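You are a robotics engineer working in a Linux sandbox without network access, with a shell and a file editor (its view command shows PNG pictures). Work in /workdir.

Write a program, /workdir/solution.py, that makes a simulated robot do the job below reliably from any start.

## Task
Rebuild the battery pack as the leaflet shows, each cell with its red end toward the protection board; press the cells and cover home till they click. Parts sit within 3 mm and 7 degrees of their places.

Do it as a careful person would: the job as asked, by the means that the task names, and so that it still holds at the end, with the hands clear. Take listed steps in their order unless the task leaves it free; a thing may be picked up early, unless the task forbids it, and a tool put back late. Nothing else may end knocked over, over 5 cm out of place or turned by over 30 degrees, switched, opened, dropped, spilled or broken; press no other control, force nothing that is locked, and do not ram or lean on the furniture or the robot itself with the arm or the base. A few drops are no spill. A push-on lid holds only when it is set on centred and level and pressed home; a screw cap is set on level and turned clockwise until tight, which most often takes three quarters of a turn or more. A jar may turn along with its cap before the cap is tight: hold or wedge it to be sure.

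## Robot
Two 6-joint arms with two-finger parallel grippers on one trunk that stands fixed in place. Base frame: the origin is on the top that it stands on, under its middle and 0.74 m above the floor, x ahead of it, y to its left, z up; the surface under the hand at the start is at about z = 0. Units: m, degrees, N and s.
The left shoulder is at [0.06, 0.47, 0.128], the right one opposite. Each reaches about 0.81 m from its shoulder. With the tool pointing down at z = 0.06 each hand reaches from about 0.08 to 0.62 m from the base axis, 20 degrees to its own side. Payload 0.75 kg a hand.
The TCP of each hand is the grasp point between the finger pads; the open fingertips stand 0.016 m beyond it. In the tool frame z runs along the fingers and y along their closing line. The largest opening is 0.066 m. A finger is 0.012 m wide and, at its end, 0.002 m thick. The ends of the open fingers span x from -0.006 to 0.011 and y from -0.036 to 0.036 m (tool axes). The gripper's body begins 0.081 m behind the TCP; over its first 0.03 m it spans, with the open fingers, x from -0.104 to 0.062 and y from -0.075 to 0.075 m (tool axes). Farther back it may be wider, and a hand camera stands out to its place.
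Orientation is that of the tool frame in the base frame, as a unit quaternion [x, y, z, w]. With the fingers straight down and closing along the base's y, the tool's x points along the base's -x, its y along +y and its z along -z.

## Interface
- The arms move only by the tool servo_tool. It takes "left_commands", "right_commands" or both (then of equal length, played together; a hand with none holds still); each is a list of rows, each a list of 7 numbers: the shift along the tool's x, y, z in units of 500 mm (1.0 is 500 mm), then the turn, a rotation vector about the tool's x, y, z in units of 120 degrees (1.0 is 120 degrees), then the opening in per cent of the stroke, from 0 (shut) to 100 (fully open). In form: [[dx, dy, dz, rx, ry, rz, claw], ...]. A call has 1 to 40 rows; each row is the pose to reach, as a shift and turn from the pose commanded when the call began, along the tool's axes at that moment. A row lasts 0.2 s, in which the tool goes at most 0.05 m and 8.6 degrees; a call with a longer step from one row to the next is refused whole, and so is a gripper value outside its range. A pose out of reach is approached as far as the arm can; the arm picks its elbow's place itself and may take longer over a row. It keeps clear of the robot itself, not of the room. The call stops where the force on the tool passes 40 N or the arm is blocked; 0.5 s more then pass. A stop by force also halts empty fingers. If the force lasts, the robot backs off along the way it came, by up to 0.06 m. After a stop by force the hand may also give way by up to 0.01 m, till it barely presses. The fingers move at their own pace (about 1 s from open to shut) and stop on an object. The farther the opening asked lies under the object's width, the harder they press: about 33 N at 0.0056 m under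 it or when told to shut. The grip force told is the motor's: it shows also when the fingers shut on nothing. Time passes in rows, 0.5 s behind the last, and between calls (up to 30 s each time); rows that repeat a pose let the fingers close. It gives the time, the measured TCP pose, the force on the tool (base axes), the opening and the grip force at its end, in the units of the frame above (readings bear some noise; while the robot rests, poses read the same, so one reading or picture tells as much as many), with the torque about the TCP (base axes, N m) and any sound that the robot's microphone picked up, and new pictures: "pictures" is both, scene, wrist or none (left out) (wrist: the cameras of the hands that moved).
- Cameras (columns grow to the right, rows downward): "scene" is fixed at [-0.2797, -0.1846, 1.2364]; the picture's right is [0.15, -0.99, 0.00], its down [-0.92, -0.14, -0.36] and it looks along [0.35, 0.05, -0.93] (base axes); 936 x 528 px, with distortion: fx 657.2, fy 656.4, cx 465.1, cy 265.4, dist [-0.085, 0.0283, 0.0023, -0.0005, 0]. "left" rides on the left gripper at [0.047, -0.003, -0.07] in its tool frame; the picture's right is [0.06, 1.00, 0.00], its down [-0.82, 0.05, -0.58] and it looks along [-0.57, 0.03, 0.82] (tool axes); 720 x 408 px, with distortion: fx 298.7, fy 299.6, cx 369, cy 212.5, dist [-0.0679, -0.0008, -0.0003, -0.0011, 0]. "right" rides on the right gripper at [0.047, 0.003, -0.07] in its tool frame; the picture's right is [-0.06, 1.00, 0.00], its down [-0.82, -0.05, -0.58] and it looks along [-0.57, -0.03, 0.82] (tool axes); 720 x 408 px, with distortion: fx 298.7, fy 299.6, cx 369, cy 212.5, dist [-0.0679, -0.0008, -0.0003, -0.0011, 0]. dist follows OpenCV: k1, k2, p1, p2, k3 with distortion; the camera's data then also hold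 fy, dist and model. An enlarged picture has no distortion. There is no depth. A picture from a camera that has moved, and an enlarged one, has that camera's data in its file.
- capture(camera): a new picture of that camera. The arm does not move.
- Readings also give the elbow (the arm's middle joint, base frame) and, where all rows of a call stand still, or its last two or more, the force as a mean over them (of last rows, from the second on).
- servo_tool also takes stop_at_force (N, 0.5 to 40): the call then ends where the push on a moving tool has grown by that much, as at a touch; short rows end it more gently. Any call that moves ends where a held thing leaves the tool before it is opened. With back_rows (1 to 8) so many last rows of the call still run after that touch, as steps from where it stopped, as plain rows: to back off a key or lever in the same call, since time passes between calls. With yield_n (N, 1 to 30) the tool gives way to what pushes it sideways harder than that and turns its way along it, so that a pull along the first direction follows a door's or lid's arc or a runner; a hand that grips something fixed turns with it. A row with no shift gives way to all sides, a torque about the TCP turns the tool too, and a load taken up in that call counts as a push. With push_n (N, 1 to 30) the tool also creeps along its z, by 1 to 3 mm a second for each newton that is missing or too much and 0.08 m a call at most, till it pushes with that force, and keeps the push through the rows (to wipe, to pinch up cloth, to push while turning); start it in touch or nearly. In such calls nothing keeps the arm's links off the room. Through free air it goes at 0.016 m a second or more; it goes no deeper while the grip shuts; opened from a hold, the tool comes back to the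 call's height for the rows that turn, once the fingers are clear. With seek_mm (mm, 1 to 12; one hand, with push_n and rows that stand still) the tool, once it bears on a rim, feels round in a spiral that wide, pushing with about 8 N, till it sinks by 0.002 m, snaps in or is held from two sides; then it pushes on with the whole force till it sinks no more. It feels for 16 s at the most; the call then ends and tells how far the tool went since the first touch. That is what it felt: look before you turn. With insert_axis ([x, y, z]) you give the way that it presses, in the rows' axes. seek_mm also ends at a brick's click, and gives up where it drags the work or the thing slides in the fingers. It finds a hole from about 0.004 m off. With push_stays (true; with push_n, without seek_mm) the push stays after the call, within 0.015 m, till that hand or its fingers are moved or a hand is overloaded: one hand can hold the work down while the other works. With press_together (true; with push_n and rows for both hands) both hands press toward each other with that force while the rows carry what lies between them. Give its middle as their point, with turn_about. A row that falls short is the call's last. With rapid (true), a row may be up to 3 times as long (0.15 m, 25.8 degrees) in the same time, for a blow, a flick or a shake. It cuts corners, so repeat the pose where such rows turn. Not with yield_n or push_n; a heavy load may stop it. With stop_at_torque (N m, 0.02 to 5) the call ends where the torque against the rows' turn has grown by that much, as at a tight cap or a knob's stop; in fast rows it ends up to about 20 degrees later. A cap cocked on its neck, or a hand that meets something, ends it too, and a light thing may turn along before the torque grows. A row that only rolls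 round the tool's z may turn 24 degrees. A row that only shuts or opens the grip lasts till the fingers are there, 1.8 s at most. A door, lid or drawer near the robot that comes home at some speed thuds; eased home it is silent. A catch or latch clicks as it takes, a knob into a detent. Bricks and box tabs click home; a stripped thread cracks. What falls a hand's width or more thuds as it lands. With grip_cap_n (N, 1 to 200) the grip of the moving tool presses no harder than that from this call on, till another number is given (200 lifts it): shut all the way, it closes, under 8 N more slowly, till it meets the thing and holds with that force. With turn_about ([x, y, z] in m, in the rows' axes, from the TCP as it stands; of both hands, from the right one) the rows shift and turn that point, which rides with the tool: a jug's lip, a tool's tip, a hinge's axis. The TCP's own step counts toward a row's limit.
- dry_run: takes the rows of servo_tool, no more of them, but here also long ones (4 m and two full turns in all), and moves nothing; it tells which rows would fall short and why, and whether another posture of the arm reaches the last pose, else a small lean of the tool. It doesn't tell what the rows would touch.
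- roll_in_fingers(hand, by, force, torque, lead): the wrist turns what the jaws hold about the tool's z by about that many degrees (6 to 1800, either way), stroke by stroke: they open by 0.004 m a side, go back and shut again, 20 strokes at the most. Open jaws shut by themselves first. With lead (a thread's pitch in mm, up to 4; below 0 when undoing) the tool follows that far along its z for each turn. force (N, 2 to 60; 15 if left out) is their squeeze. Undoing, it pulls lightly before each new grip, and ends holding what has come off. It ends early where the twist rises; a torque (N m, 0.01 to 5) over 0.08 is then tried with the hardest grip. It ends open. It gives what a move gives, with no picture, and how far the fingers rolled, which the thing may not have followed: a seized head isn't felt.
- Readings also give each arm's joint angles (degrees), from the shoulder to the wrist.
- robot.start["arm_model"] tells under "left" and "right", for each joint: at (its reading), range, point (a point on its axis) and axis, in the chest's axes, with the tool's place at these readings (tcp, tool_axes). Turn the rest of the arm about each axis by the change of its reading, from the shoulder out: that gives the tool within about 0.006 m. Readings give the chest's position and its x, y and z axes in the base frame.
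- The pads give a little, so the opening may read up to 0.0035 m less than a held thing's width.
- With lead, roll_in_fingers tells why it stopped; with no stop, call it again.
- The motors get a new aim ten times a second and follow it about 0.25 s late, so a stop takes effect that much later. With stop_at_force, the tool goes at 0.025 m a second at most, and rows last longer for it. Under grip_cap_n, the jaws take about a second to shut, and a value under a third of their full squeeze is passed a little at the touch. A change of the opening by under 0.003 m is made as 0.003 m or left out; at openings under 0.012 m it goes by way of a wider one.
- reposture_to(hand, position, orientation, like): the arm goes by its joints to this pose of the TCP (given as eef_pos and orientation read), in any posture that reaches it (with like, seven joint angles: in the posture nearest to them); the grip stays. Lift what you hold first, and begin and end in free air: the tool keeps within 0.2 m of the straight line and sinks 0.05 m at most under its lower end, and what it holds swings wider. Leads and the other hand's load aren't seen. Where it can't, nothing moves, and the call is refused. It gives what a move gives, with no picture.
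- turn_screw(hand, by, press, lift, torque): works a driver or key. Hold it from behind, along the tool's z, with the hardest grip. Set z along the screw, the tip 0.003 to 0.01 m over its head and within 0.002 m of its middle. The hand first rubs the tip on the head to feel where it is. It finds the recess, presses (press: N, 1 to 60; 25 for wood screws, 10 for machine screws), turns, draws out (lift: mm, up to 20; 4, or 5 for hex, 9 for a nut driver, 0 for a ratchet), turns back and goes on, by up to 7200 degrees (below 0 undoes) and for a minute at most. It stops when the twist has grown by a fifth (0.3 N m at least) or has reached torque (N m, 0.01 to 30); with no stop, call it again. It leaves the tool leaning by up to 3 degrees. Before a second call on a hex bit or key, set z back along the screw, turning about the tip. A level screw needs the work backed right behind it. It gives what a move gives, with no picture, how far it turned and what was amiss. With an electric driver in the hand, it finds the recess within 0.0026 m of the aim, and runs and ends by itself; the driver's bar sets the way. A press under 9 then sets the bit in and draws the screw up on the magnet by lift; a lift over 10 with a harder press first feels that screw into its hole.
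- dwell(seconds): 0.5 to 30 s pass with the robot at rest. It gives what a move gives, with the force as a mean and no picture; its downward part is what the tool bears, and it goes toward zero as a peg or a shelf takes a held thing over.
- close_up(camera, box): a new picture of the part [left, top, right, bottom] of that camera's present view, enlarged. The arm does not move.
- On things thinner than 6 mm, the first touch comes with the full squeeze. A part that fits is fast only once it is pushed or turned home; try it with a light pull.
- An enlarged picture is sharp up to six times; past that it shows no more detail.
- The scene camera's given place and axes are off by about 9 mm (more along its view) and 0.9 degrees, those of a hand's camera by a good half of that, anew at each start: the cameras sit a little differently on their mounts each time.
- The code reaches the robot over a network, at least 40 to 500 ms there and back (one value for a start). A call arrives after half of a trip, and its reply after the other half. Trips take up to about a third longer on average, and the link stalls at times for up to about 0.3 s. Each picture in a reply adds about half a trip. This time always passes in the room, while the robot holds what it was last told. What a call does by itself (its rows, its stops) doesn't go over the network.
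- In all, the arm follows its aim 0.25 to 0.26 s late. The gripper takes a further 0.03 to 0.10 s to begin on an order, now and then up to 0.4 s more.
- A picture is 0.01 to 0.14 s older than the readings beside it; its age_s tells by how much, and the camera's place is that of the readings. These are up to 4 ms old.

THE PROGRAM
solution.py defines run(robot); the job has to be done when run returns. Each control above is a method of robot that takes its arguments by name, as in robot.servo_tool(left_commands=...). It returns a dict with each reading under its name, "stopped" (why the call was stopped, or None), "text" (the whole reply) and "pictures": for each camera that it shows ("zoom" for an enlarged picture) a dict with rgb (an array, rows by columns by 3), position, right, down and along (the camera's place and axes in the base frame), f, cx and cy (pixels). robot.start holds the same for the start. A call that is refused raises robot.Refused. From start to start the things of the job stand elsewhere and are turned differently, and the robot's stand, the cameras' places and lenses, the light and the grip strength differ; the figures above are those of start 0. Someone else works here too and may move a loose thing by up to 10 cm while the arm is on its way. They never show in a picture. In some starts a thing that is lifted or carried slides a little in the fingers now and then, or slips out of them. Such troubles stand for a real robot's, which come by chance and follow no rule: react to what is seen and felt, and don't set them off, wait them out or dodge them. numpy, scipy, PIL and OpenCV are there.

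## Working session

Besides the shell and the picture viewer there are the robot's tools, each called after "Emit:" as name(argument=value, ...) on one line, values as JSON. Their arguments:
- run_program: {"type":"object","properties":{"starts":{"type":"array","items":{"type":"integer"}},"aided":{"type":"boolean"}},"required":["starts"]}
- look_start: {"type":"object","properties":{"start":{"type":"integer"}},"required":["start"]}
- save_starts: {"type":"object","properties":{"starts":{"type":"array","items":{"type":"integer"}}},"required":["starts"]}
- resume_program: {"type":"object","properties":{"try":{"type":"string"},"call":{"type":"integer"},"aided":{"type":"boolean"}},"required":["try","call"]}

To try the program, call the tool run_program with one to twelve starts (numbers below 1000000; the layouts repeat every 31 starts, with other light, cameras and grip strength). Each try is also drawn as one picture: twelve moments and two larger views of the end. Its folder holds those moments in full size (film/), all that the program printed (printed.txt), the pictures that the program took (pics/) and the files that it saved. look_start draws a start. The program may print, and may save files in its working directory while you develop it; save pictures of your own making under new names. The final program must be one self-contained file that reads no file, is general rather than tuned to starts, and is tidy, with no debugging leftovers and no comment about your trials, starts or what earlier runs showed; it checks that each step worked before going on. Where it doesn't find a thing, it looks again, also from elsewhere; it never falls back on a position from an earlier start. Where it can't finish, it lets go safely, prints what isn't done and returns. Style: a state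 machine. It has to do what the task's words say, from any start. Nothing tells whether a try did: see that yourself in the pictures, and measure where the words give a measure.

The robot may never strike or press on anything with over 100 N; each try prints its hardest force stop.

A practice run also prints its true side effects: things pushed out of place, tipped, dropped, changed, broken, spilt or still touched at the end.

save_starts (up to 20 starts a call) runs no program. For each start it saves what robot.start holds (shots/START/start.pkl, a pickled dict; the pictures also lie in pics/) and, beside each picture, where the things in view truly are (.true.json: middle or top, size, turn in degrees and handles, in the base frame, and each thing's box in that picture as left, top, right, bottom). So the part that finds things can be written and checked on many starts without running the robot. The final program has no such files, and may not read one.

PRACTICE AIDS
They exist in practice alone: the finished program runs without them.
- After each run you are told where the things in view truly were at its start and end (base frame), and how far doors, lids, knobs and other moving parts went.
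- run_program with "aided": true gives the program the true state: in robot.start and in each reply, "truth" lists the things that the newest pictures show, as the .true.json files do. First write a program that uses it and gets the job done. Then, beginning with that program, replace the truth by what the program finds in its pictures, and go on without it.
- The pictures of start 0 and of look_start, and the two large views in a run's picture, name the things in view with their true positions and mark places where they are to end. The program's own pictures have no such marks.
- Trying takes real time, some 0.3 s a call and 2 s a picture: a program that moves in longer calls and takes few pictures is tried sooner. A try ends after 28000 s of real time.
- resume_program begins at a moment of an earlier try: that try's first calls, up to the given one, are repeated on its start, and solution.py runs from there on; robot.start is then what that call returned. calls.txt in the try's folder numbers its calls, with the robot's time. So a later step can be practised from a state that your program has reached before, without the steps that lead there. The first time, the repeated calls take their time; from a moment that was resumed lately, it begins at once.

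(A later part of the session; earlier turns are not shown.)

View /workdir/dev/m0.png

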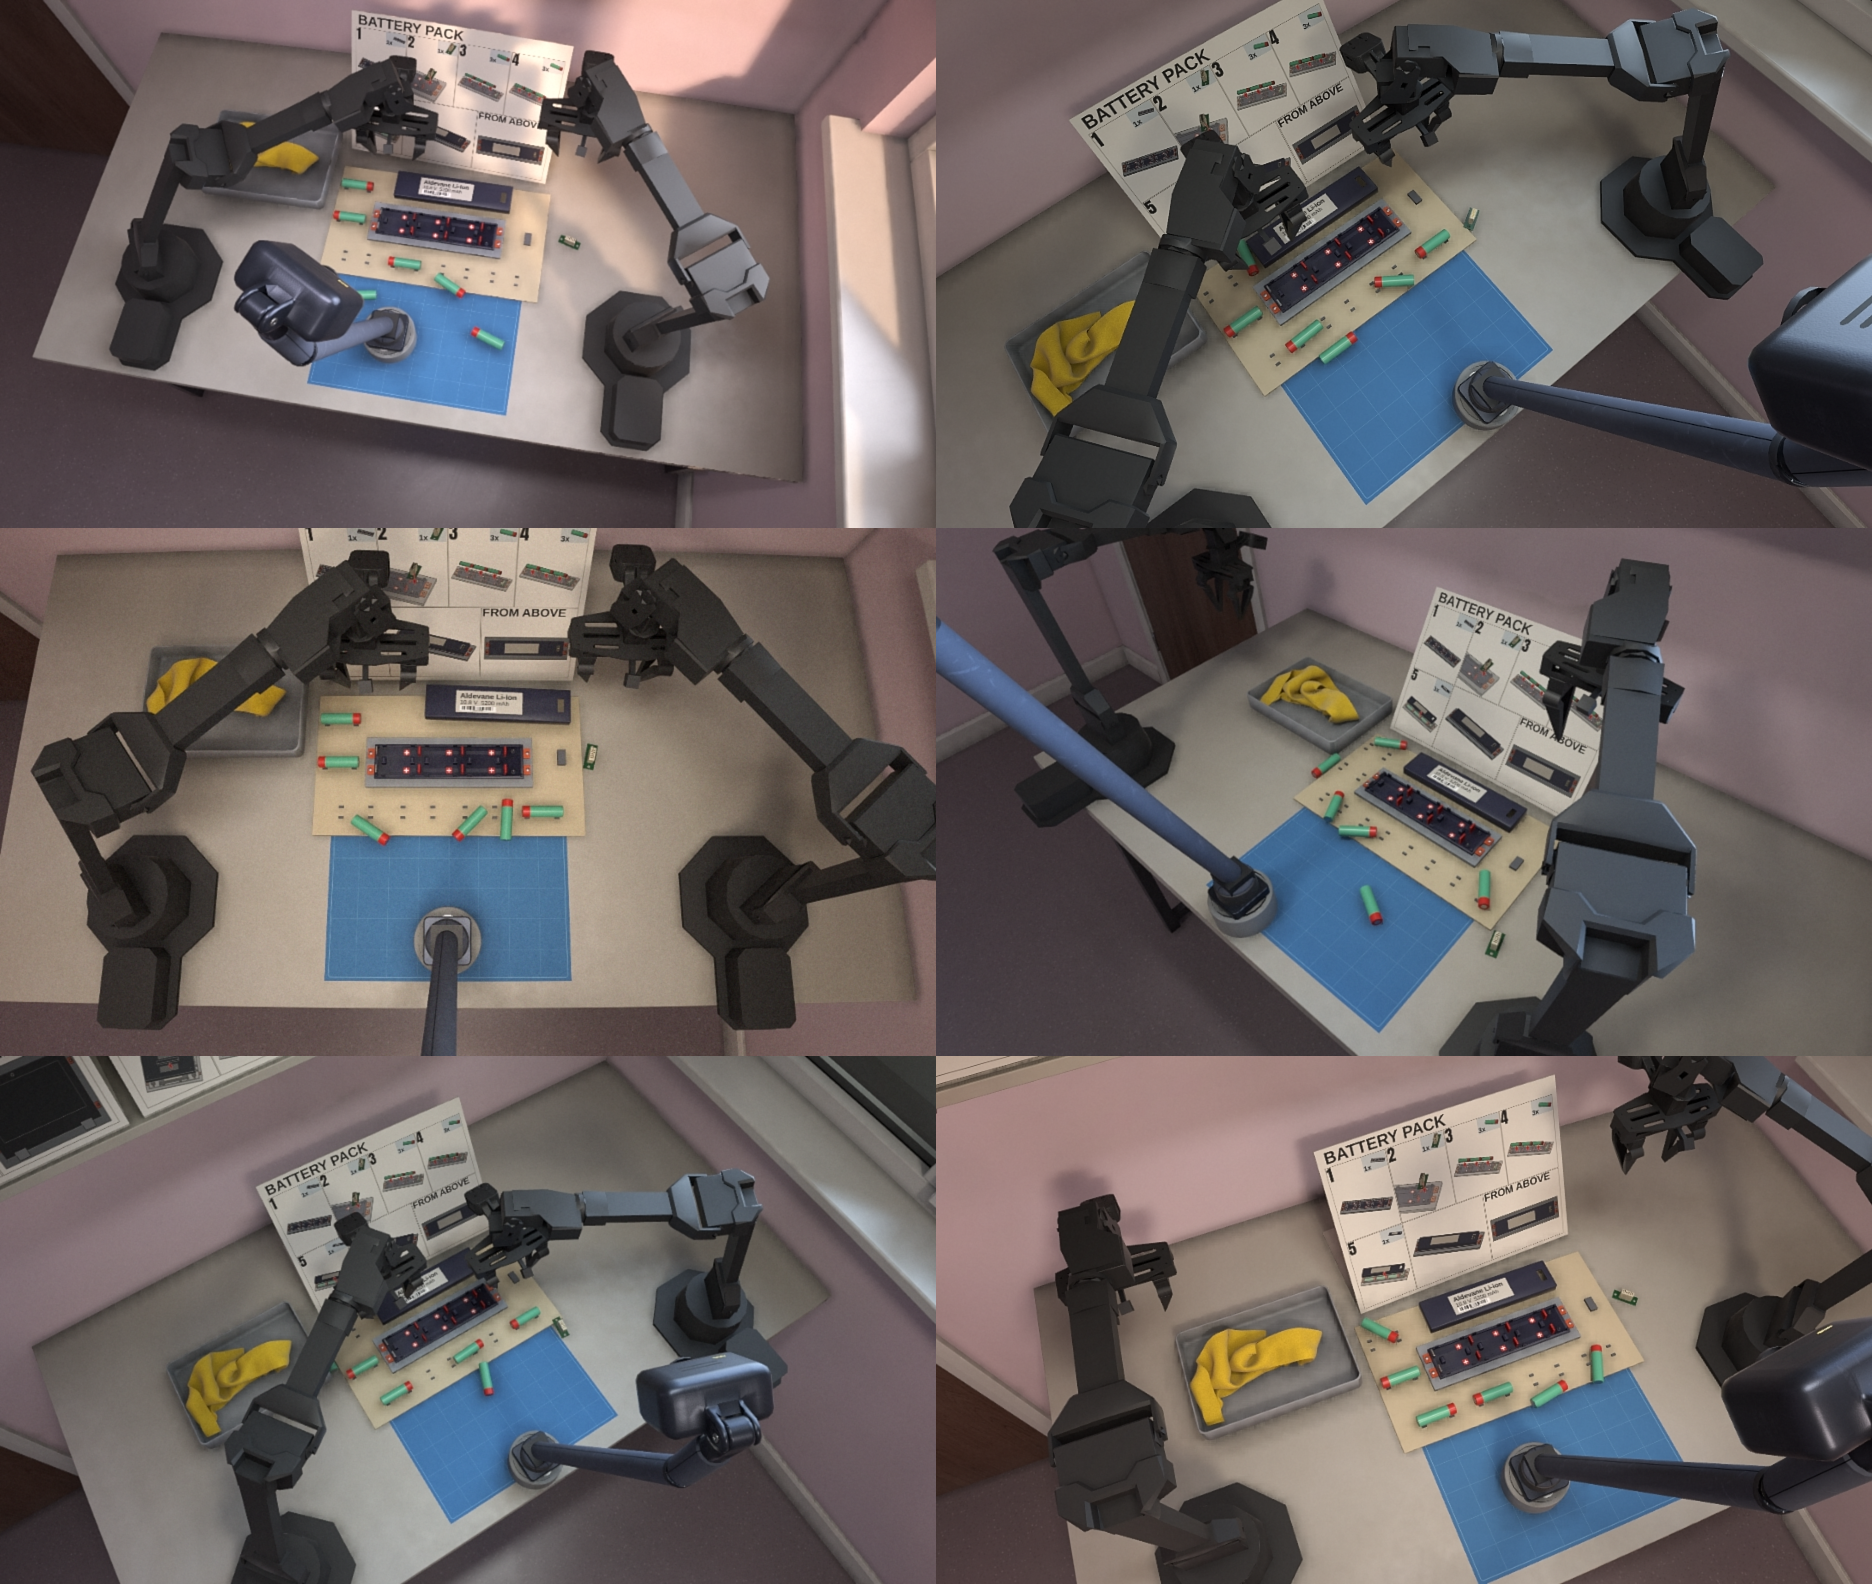

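View /workdir/dev/m6.png

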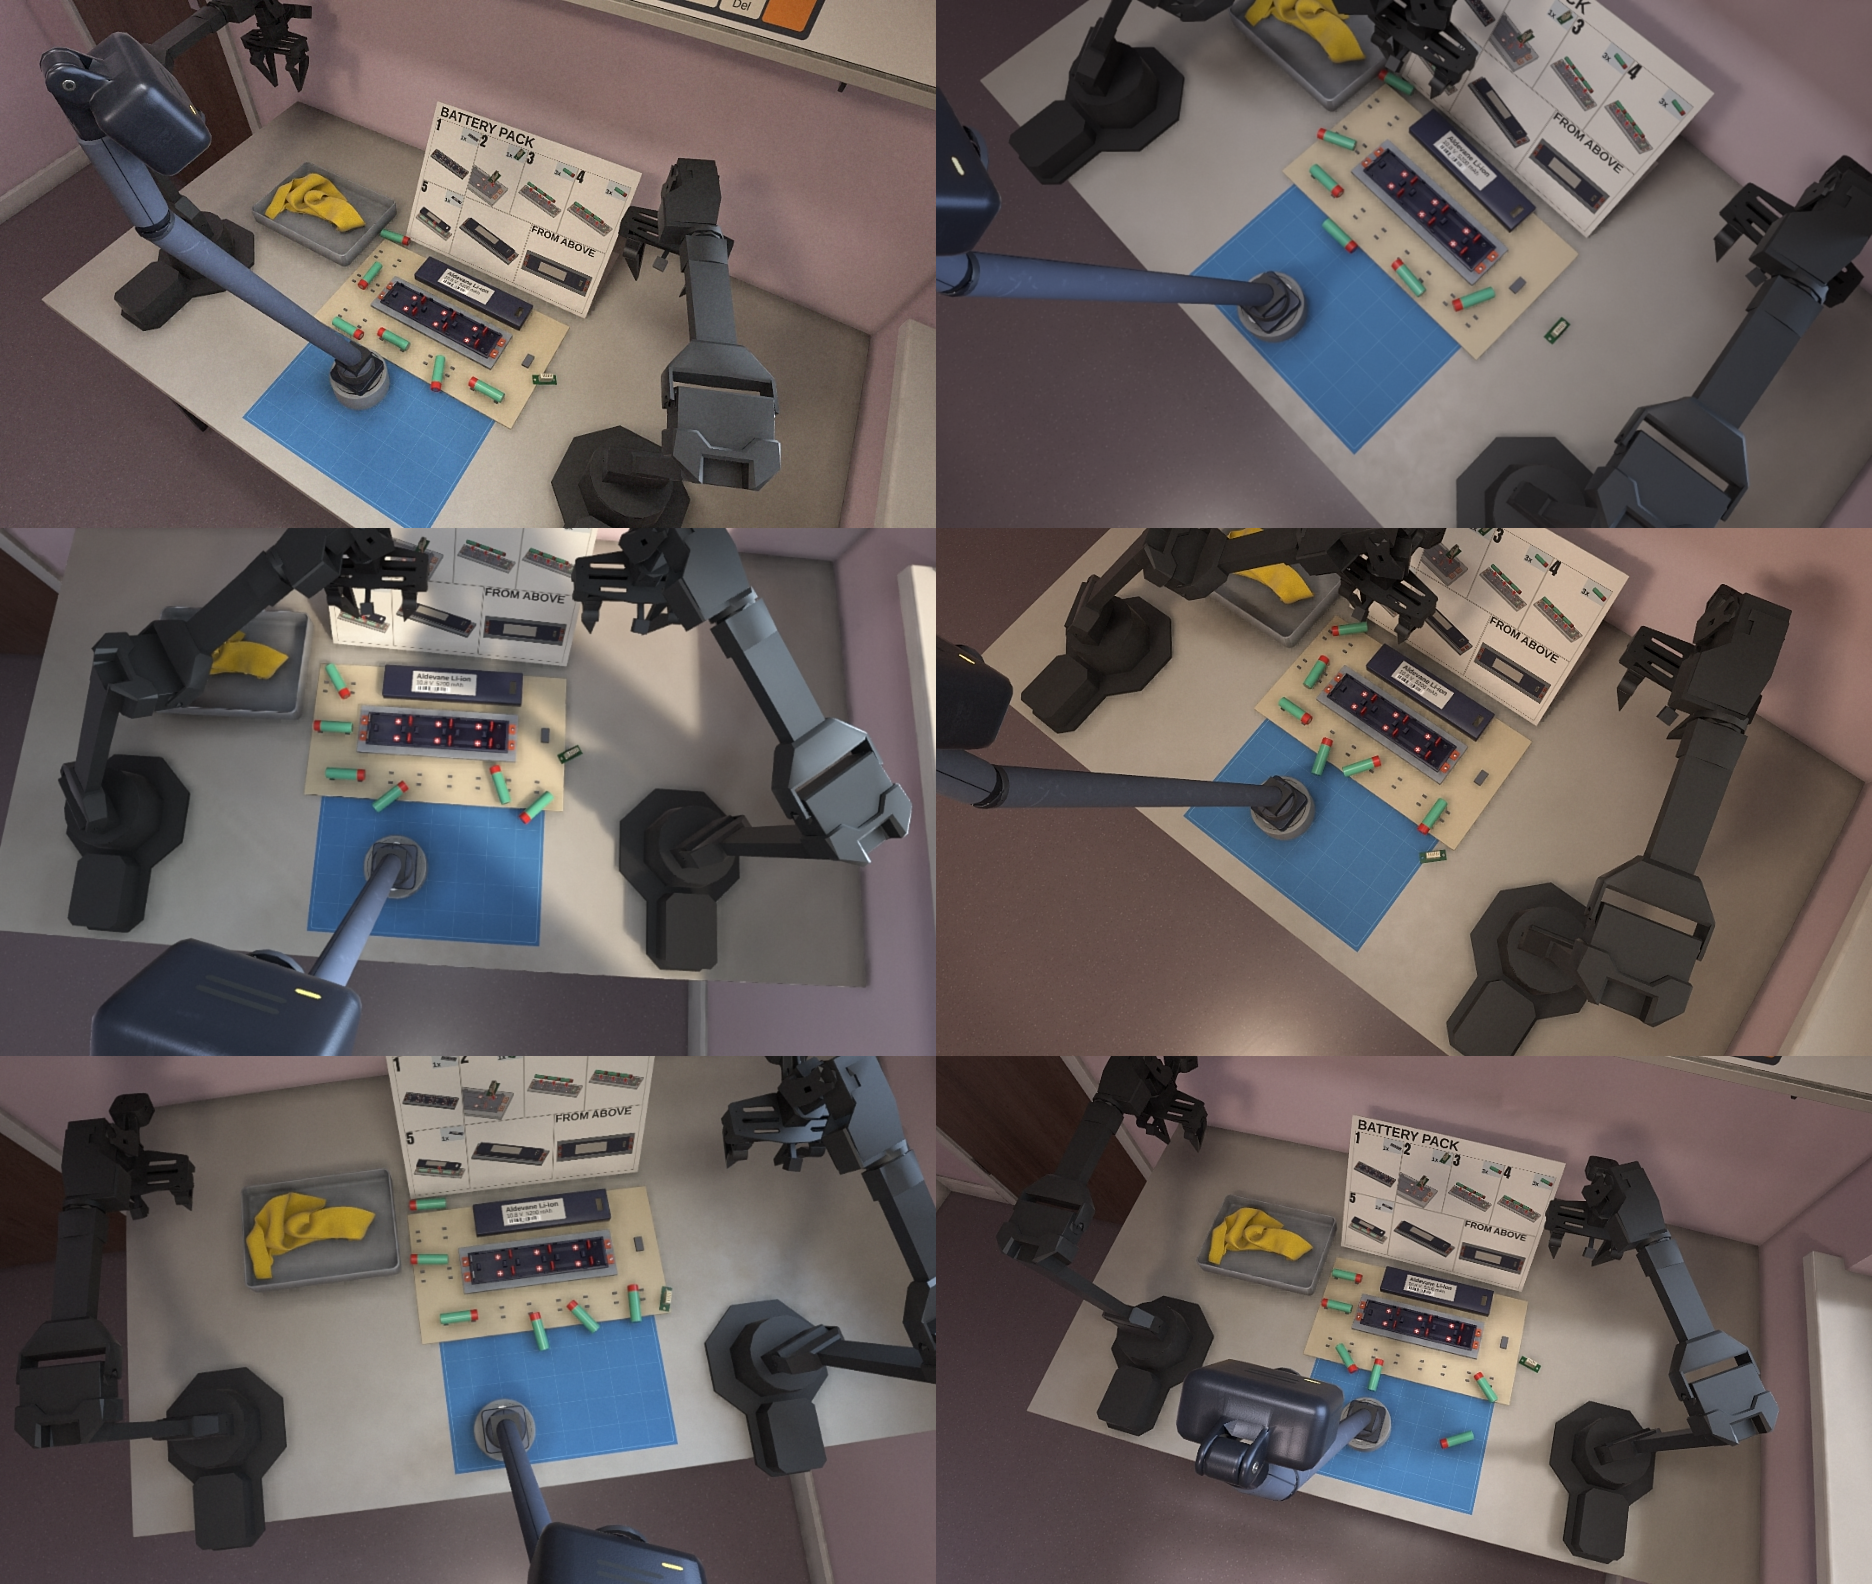

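View /workdir/dev/m18.png

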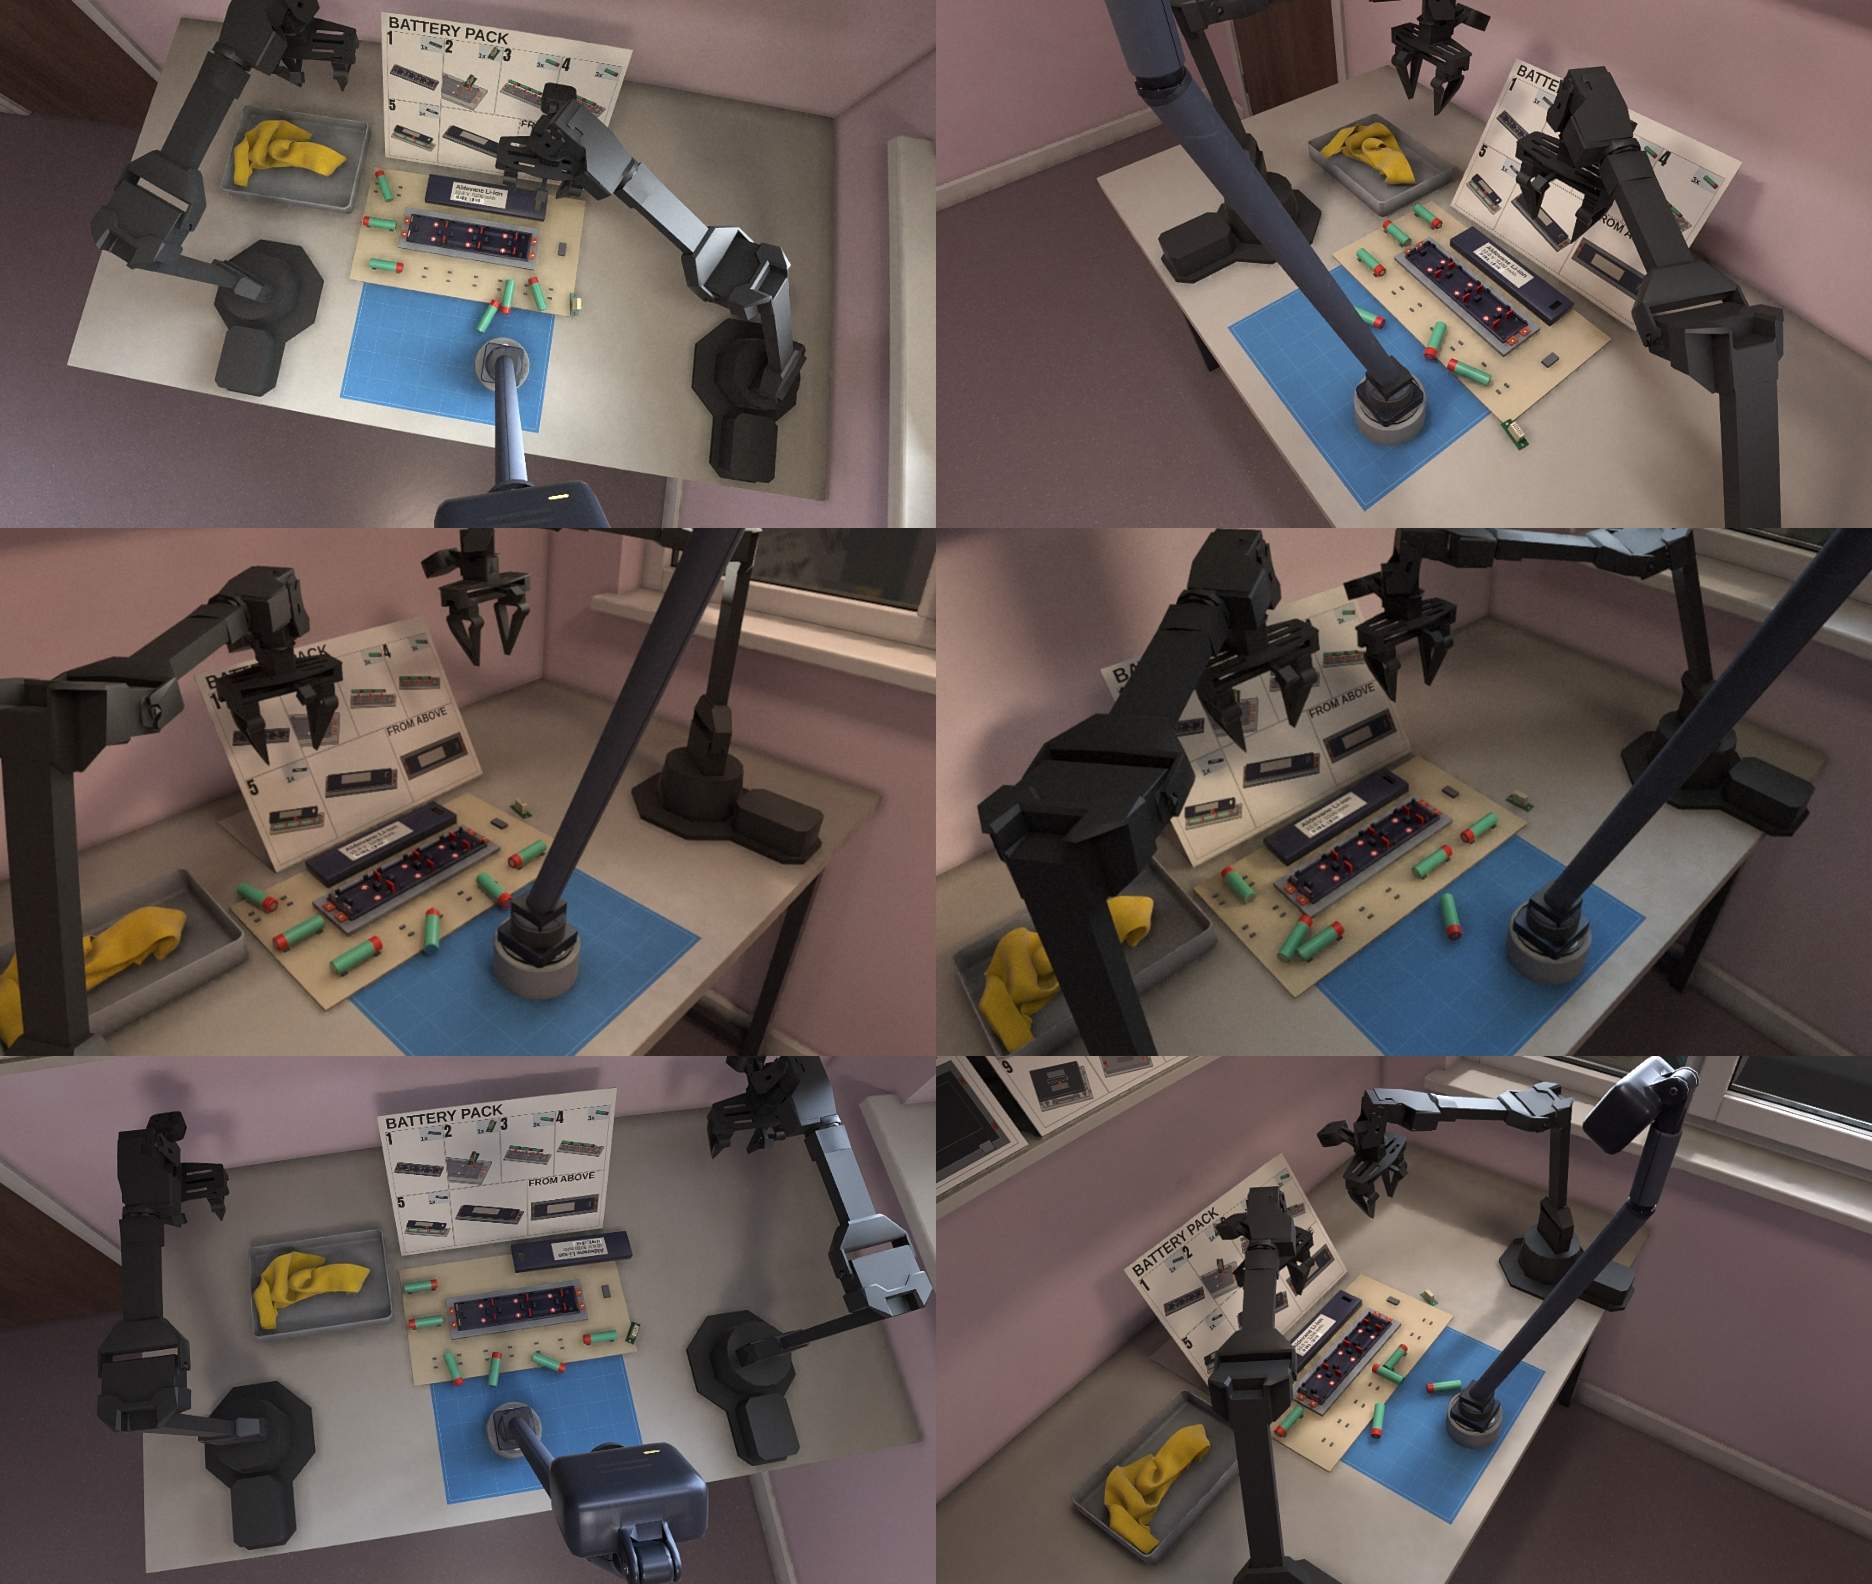

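View /workdir/dev/m24.png

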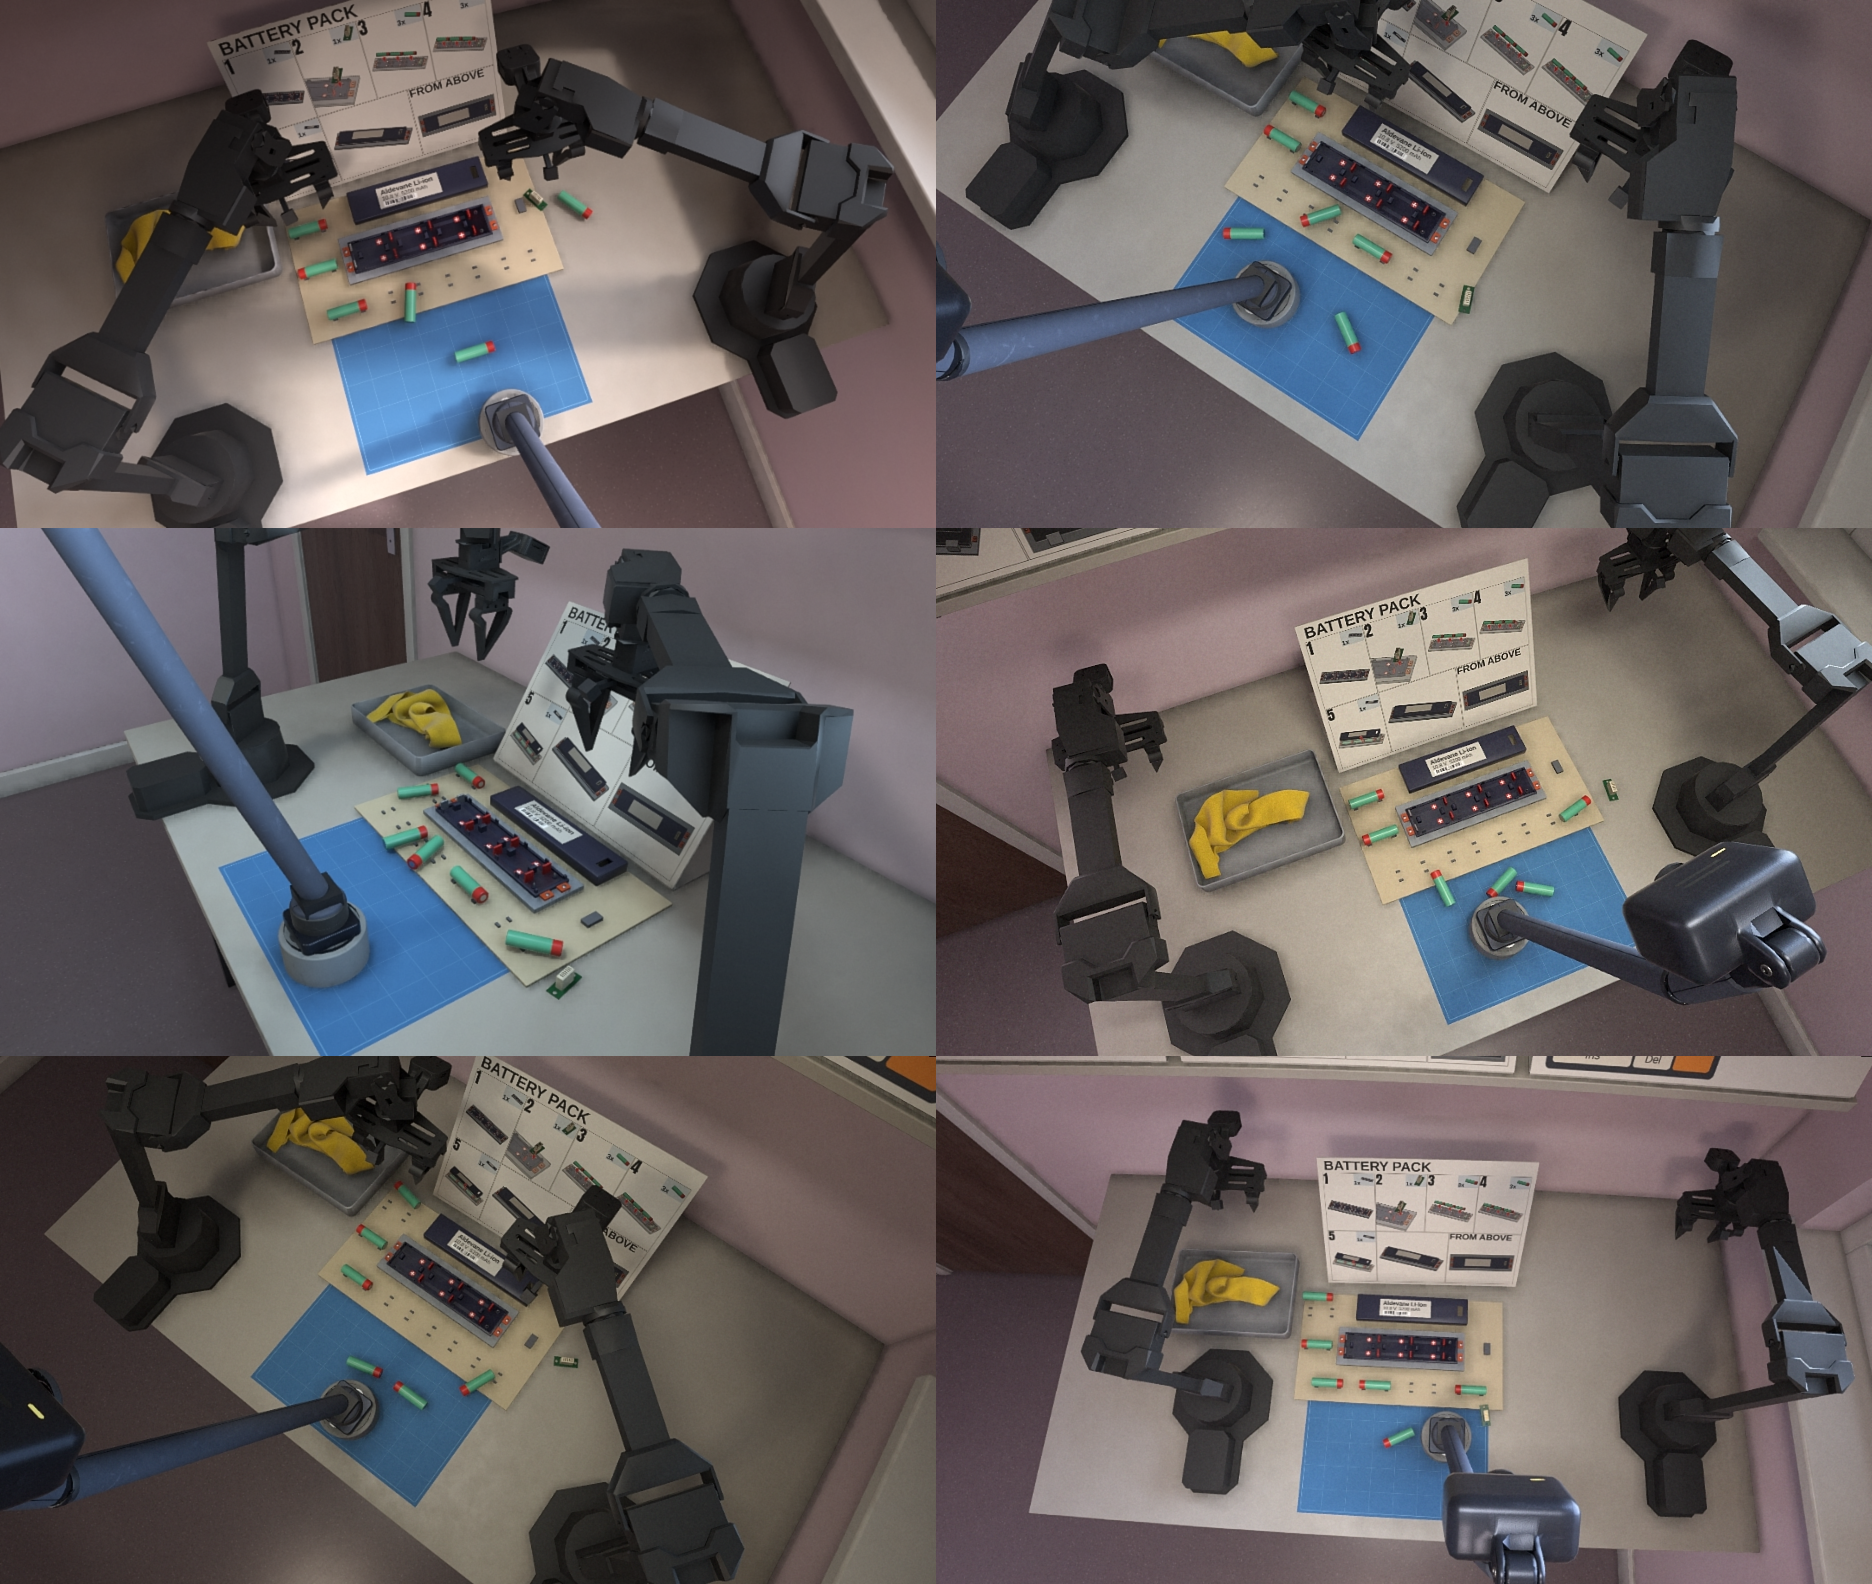

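```bash
cd /workdir; cat > solution.py <<'E'
from PIL import Image
def run(robot):
    for n,b in dict(leaf=[380,20,680,250],leafA=[380,50,520,180],leafB=[510,30,650,160],leafC=[400,140,650,260],shell=[470,230,660,350],pcb=[640,210,730,270]).items():
        r=robot.close_up(camera='scene',box=b)
        p=r['pictures']['zoom']
        print(n,{k:(v.shape if k=='rgb' else v) for k,v in p.items()})
        Image.fromarray(p['rgb']).save(f'z_{n}.png')
    print(r['text'])
E
```

```text
(no output)
```

Emit:
run_program(starts=[5])

```text
start 5: the program ran to its end; ended at 4 s after 6 calls; force stops 0; side effects: none; picture: runs/003_start5/film.png
truly, at the start (base frame, m): green protection board middle [0.235, -0.303, 0.01], turned 136.0 degrees; green cell middle [0.151, 0.1, 0.015], turned -90.0 degrees; green cell middle [0.151, 0.0, 0.015], turned 90.0 degrees; green cell middle [0.117, -0.086, 0.014], turned -80.0 degrees; green cell middle [0.135, -0.186, 0.014], turned -25.0 degrees; green cell middle [0.233, 0.13, 0.015], turned 90.0 degrees; green cell middle [0.326, 0.132, 0.014], turned -141.0 degrees; battery cover middle [0.321, -0.07, 0.014], turned -90.0 degrees; yellow cloth middle [0.346, 0.347, 0.023], its own corners [[0.367, 0.235, 0.005], [0.377, 0.349, 0.005], [0.267, 0.422, 0.005], [0.401, 0.314, 0.005]], 21% lying open; grey tray middle [0.338, 0.325, 0.02], turned -90.0 degrees; battery leaflet middle [0.479, -0.055, 0.133], turned -87.0 degrees; battery shell middle [0.233, -0.05, 0.019], turned -90.0 degrees; beige kit board middle [0.233, -0.05, 0.006], turned -90.0 degrees
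truly, at the end (base frame, m): green protection board middle [0.235, -0.303, 0.01], turned 136.0 degrees; green cell middle [0.151, 0.1, 0.015], turned -90.0 degrees; green cell middle [0.151, 0.0, 0.015], turned 90.0 degrees; green cell middle [0.117, -0.086, 0.014], turned -80.0 degrees; green cell middle [0.135, -0.186, 0.014], turned -25.0 degrees; green cell middle [0.233, 0.13, 0.015], turned 90.0 degrees; green cell middle [0.326, 0.132, 0.014], turned -141.0 degrees; battery cover middle [0.321, -0.07, 0.014], turned -90.0 degrees; yellow cloth middle [0.346, 0.347, 0.023], its own corners [[0.367, 0.235, 0.005], [0.377, 0.349, 0.005], [0.267, 0.422, 0.005], [0.401, 0.314, 0.005]], 21% lying open; grey tray middle [0.338, 0.325, 0.02], turned -90.0 degrees; battery leaflet middle [0.479, -0.055, 0.133], turned -87.0 degrees; battery shell middle [0.233, -0.05, 0.019], turned -90.0 degrees; beige kit board middle [0.233, -0.05, 0.006], turned -90.0 degrees
leaf {'position': array([-0.1667,  0.2785,  1.0235]), 'right': array([-0.3799, -0.925 ,  0.    ]), 'down': array([-0.8191,  0.3364, -0.4647]), 'along': array([ 0.4298, -0.1765, -0.8855]), 'f': 1462.6, 'cx': 319.3, 'cy': 560.1, 'age_s': 0.057, 'rgb': (526, 936, 3)}
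leafA {'position': array([-0.1667,  0.2785,  1.0235]), 'right': array([-0.3799, -0.925 ,  0.    ]), 'down': array([-0.8191,  0.3364, -0.4647]), 'along': array([ 0.4298, -0.1765, -0.8855]), 'f': 2603.7, 'cx': 528.2, 'cy': 865.1, 'age_s': 0.101, 'rgb': (526, 936, 3)}
leafB {'position': array([-0.1667,  0.2785,  1.0235]), 'right': array([-0.3799, -0.925 ,  0.    ]), 'down': array([-0.8191,  0.3364, -0.4647]), 'along': array([ 0.4298, -0.1765, -0.8855]), 'f': 2565.3, 'cx': 11.9, 'cy': 939.1, 'age_s': 0.085, 'rgb': (526, 936, 3)}
leafC {'position': array([-0.1667,  0.2785,  1.0235]), 'right': array([-0.3799, -0.925 ,  0.    ]), 'down': array([-0.8191,  0.3364, -0.4647]), 'along': array([ 0.4298, -0.1765, -0.8855]), 'f': 2437.2, 'cx': 242.5, 'cy': 508.4, 'age_s': 0.1, 'rgb': (526, 936, 3)}
shell {'position': array([-0.1667,  0.2785,  1.0235]), 'right': array([-0.3799, -0.925 ,  0.    ]), 'down': array([-0.8191,  0.3364, -0.4647]), 'along': array([ 0.4298, -0.1765, -0.8855]), 'f': 2851.4, 'cx': 30.9, 'cy': 155.6, 'age_s': 0.057, 'rgb': (526, 936, 3)}
pcb {'position': array([-0.1667,  0.2785,  1.0235]), 'right': array([-0.3799, -0.925 ,  0.    ]), 'down': array([-0.8191,  0.3364, -0.4647]), 'along': array([ 0.4298, -0.1765, -0.8855]), 'f': 5654.6, 'cx': -1446.1, 'cy': 486.3, 'age_s': 0.078, 'rgb': (526, 936, 3)}
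8.60 times; it has an f, cx and cy of its own
```

```bash
cd /workdir; ls -R runs/003_start5 | head -40; cat runs/003_start5/calls.txt; python3 -c "
from PIL import Image
W=Image.new('RGB',(936*2,526*3))
for i,n in enumerate(['leaf','leafA','leafB','leafC','shell','pcb']):
    W.paste(Image.open(f'runs/003_start5/z_{n}.png'),((i%2)*936,(i//2)*526))
W.save('dev/a.png')
"
```

```text
runs/003_start5:
calls.txt
film
film.png
pics
printed.txt
solution.py
z_leaf.png
z_leafA.png
z_leafB.png
z_leafC.png
z_pcb.png
z_shell.png

runs/003_start5/film:
00_0s.png
01_0s.png
02_0s.png
03_0s.png
04_0s.png
05_0s.png
06_4s.png
07_4s.png
08_4s.png
09_4s.png
10_4s.png
11_4s.png

runs/003_start5/pics:
000_left.json
000_left.png
000_right.json
000_right.png
000_scene.json
000_scene.png
001_zoom.json
001_zoom.png
002_zoom.json
002_zoom.png
003_zoom.json
1 0.2 s close_up
2 0.9 s close_up
3 1.5 s close_up
4 2.2 s close_up
5 2.9 s close_up
6 3.5 s close_up
```

View /workdir/dev/a.png

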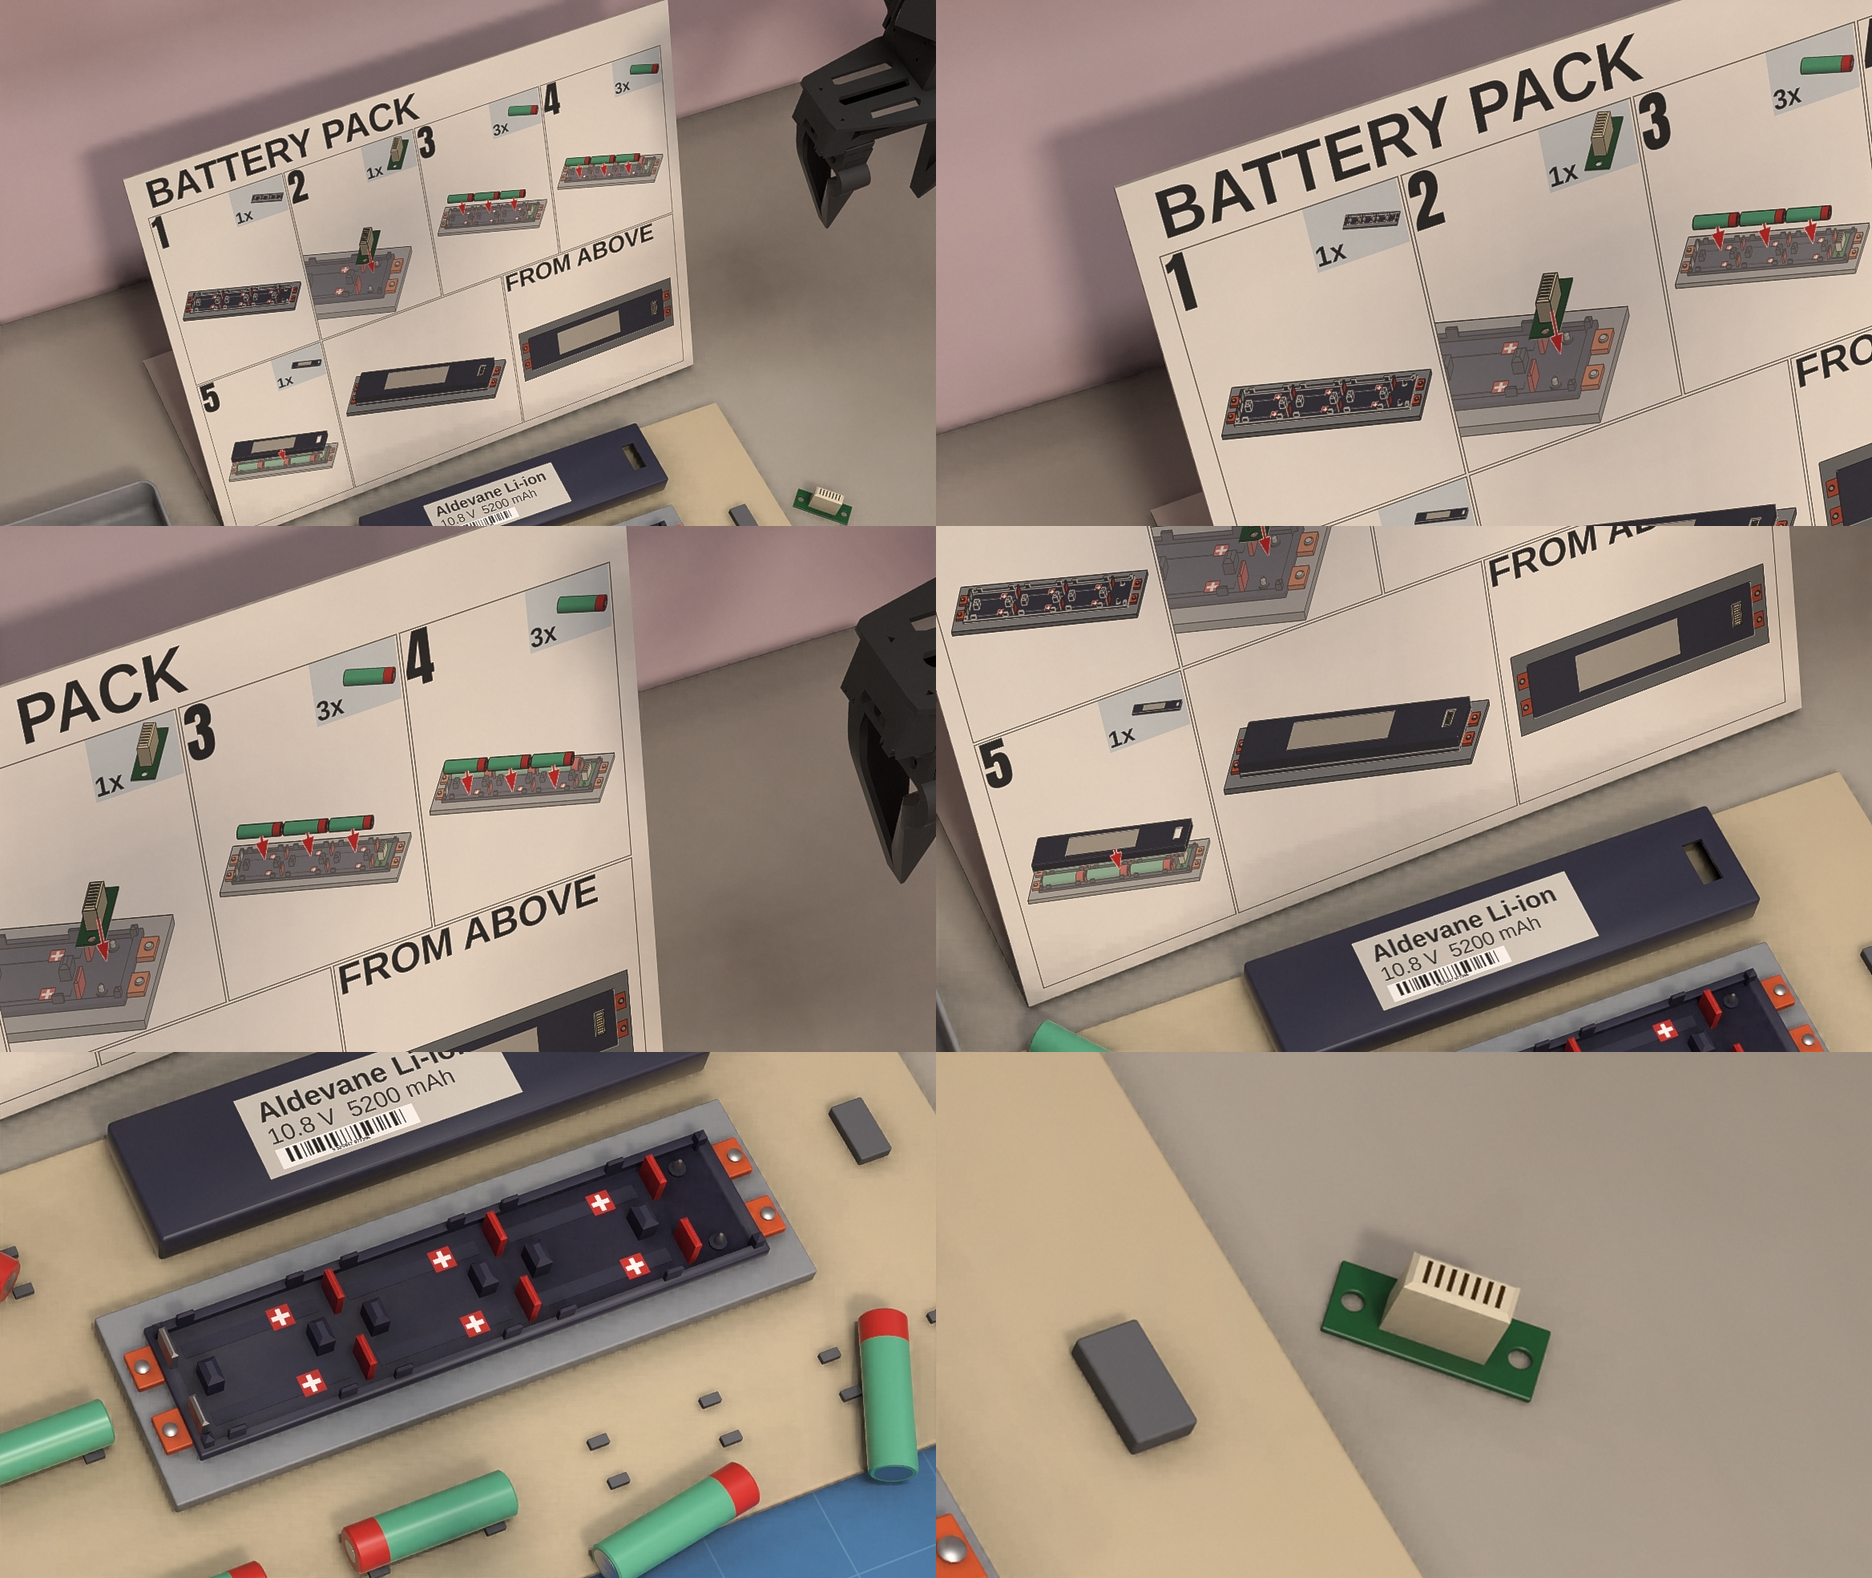

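```bash
cd /workdir; cat > dev/explib.py <<'E'
import numpy as np, pickle
from scipy.spatial.transform import Rotation as Rot
from PIL import Image
np.set_printoptions(precision=4,suppress=True,linewidth=160)
DOWN=np.diag([-1.,1,-1])
def Rz(d): return Rot.from_euler('z',d,degrees=True).as_matrix()
def Ry(d): return Rot.from_euler('y',d,degrees=True).as_matrix()
def Rx(d): return Rot.from_euler('x',d,degrees=True).as_matrix()
LOG=[]
class Arm:
    def __init__(s,robot,side):
        s.r=robot; s.side=side; s.upd(robot.start); s.cp=s.p.copy(); s.cR=s.R.copy(); s.claw=100
    def upd(s,r):
        s.last=r
        s.p=np.array(r[s.side+'_eef_pos']); s.R=Rot.from_quat(r[s.side+'_orientation']).as_matrix()
        s.F=np.array(r[s.side+'_ft_force']); s.w=r[s.side+'_gripper_width']; s.q=np.array(r[s.side+'_joint angles'])
    def rows(s,p,R,v,w,claw):
        d=s.cR.T@(p-s.cp); rv=Rot.from_matrix(s.cR.T@R).as_rotvec(degrees=True)
        n=int(max(1,np.ceil(np.linalg.norm(d)/v),np.ceil(np.linalg.norm(rv)/w)))
        return [list(d*(i+1)/n/0.5)+list(rv*(i+1)/n/120)+[claw] for i in range(n)]
    def go(s,p,R=None,v=0.03,w=8,claw=None,hold=0,show=True,**k):
        p=np.array(p,float); R=s.cR if R is None else R
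        if claw is not None: s.claw=claw
        rows=s.rows(p,R,v,w,s.claw); rows+=[rows[-1]]*hold
        r=s.r.servo_tool(**{s.side+'_commands':rows},**k); s.upd(r)
        s.cp=p;s.cR=R
        if show: print(s.side,'t',r['time'],'cmd',p,'err mm',np.round((s.p-p)*1e3,1),'rot',np.round(Rot.from_matrix(s.R@R.T).as_rotvec(degrees=True),2),'F',s.F,'w',s.w,'q',s.q,r['stopped'] or '')
        return r
    def settle(s,p,R,n=2):
        p=np.array(p,float)
        for i in range(n): s.go(s.cp+p-s.p,R@s.R.T@s.cR)
    def snap(s,name,box=None):
        r=s.r.capture(camera=s.side) if box is None else s.r.close_up(camera=s.side,box=box)
        pic=r['pictures'][s.side if box is None else 'zoom']
        LOG.append(dict(name=name,side=s.side,pic=pic,p=s.p,R=s.R,q=s.q,w=s.w,truth=r.get('truth')))
        Image.fromarray(pic['rgb']).save(name+'.png'); return r
def save(): pickle.dump(LOG,open('log.pkl','wb'))
E
cat dev/explib.py > solution.py; cat >> solution.py <<'E'
def run(robot):
    A=Arm(robot,'right'); print(A.p,A.R)
    print(A.go(A.p)['text'])
    A.go([0.2,-0.25,0.2],DOWN)
    A.go([0.235,-0.05,0.16],DOWN); A.snap('a0'); A.snap('a0z',[0,0,720,408])
    A.go([0.235,-0.05,0.16],Ry(20)@DOWN); A.snap('a1z',[0,0,720,408])
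    A.go([0.235,-0.13,0.10],Ry(20)@DOWN); A.snap('a2z',[0,0,720,408]);A.snap('a2zz',[180,0,540,204])
    A.go([0.235,-0.13,0.10],Rz(90)@DOWN); A.snap('a3z',[0,0,720,408])
    A.go([0.235,-0.13,0.06],Rz(90)@DOWN); A.snap('a4z',[0,0,720,408])
    A.go([0.235,-0.13,0.06],Rz(90)@DOWN,claw=27,hold=5); A.snap('a5z',[0,0,720,408])
    for d in [0.0005]*4+[0.001]*4+[-0.001]*8:
        A.go(A.cp+[d,0,0])
    for d in [0.001]*6+[-0.001]*8:
        A.go(A.cp+[0,d,0])
    for d in [0.001]*6+[-0.001]*8:
        A.go(A.cp+[0,0,d])
    A.go([0.235,-0.13,0.10],DOWN,claw=100)
    A.go([0.235,-0.05,0.06],Rz(-90)@DOWN); A.snap('a6z',[0,0,720,408])
    A.go([0.25,-0.05,0.2],DOWN)
    A.go([0.3,-0.10,0.25],Ry(-20)@DOWN); A.snap('a7z',[0,0,720,408]); A.snap('a7zz',[240,136,480,272])
    save()
E
```

```text
(no output)
```

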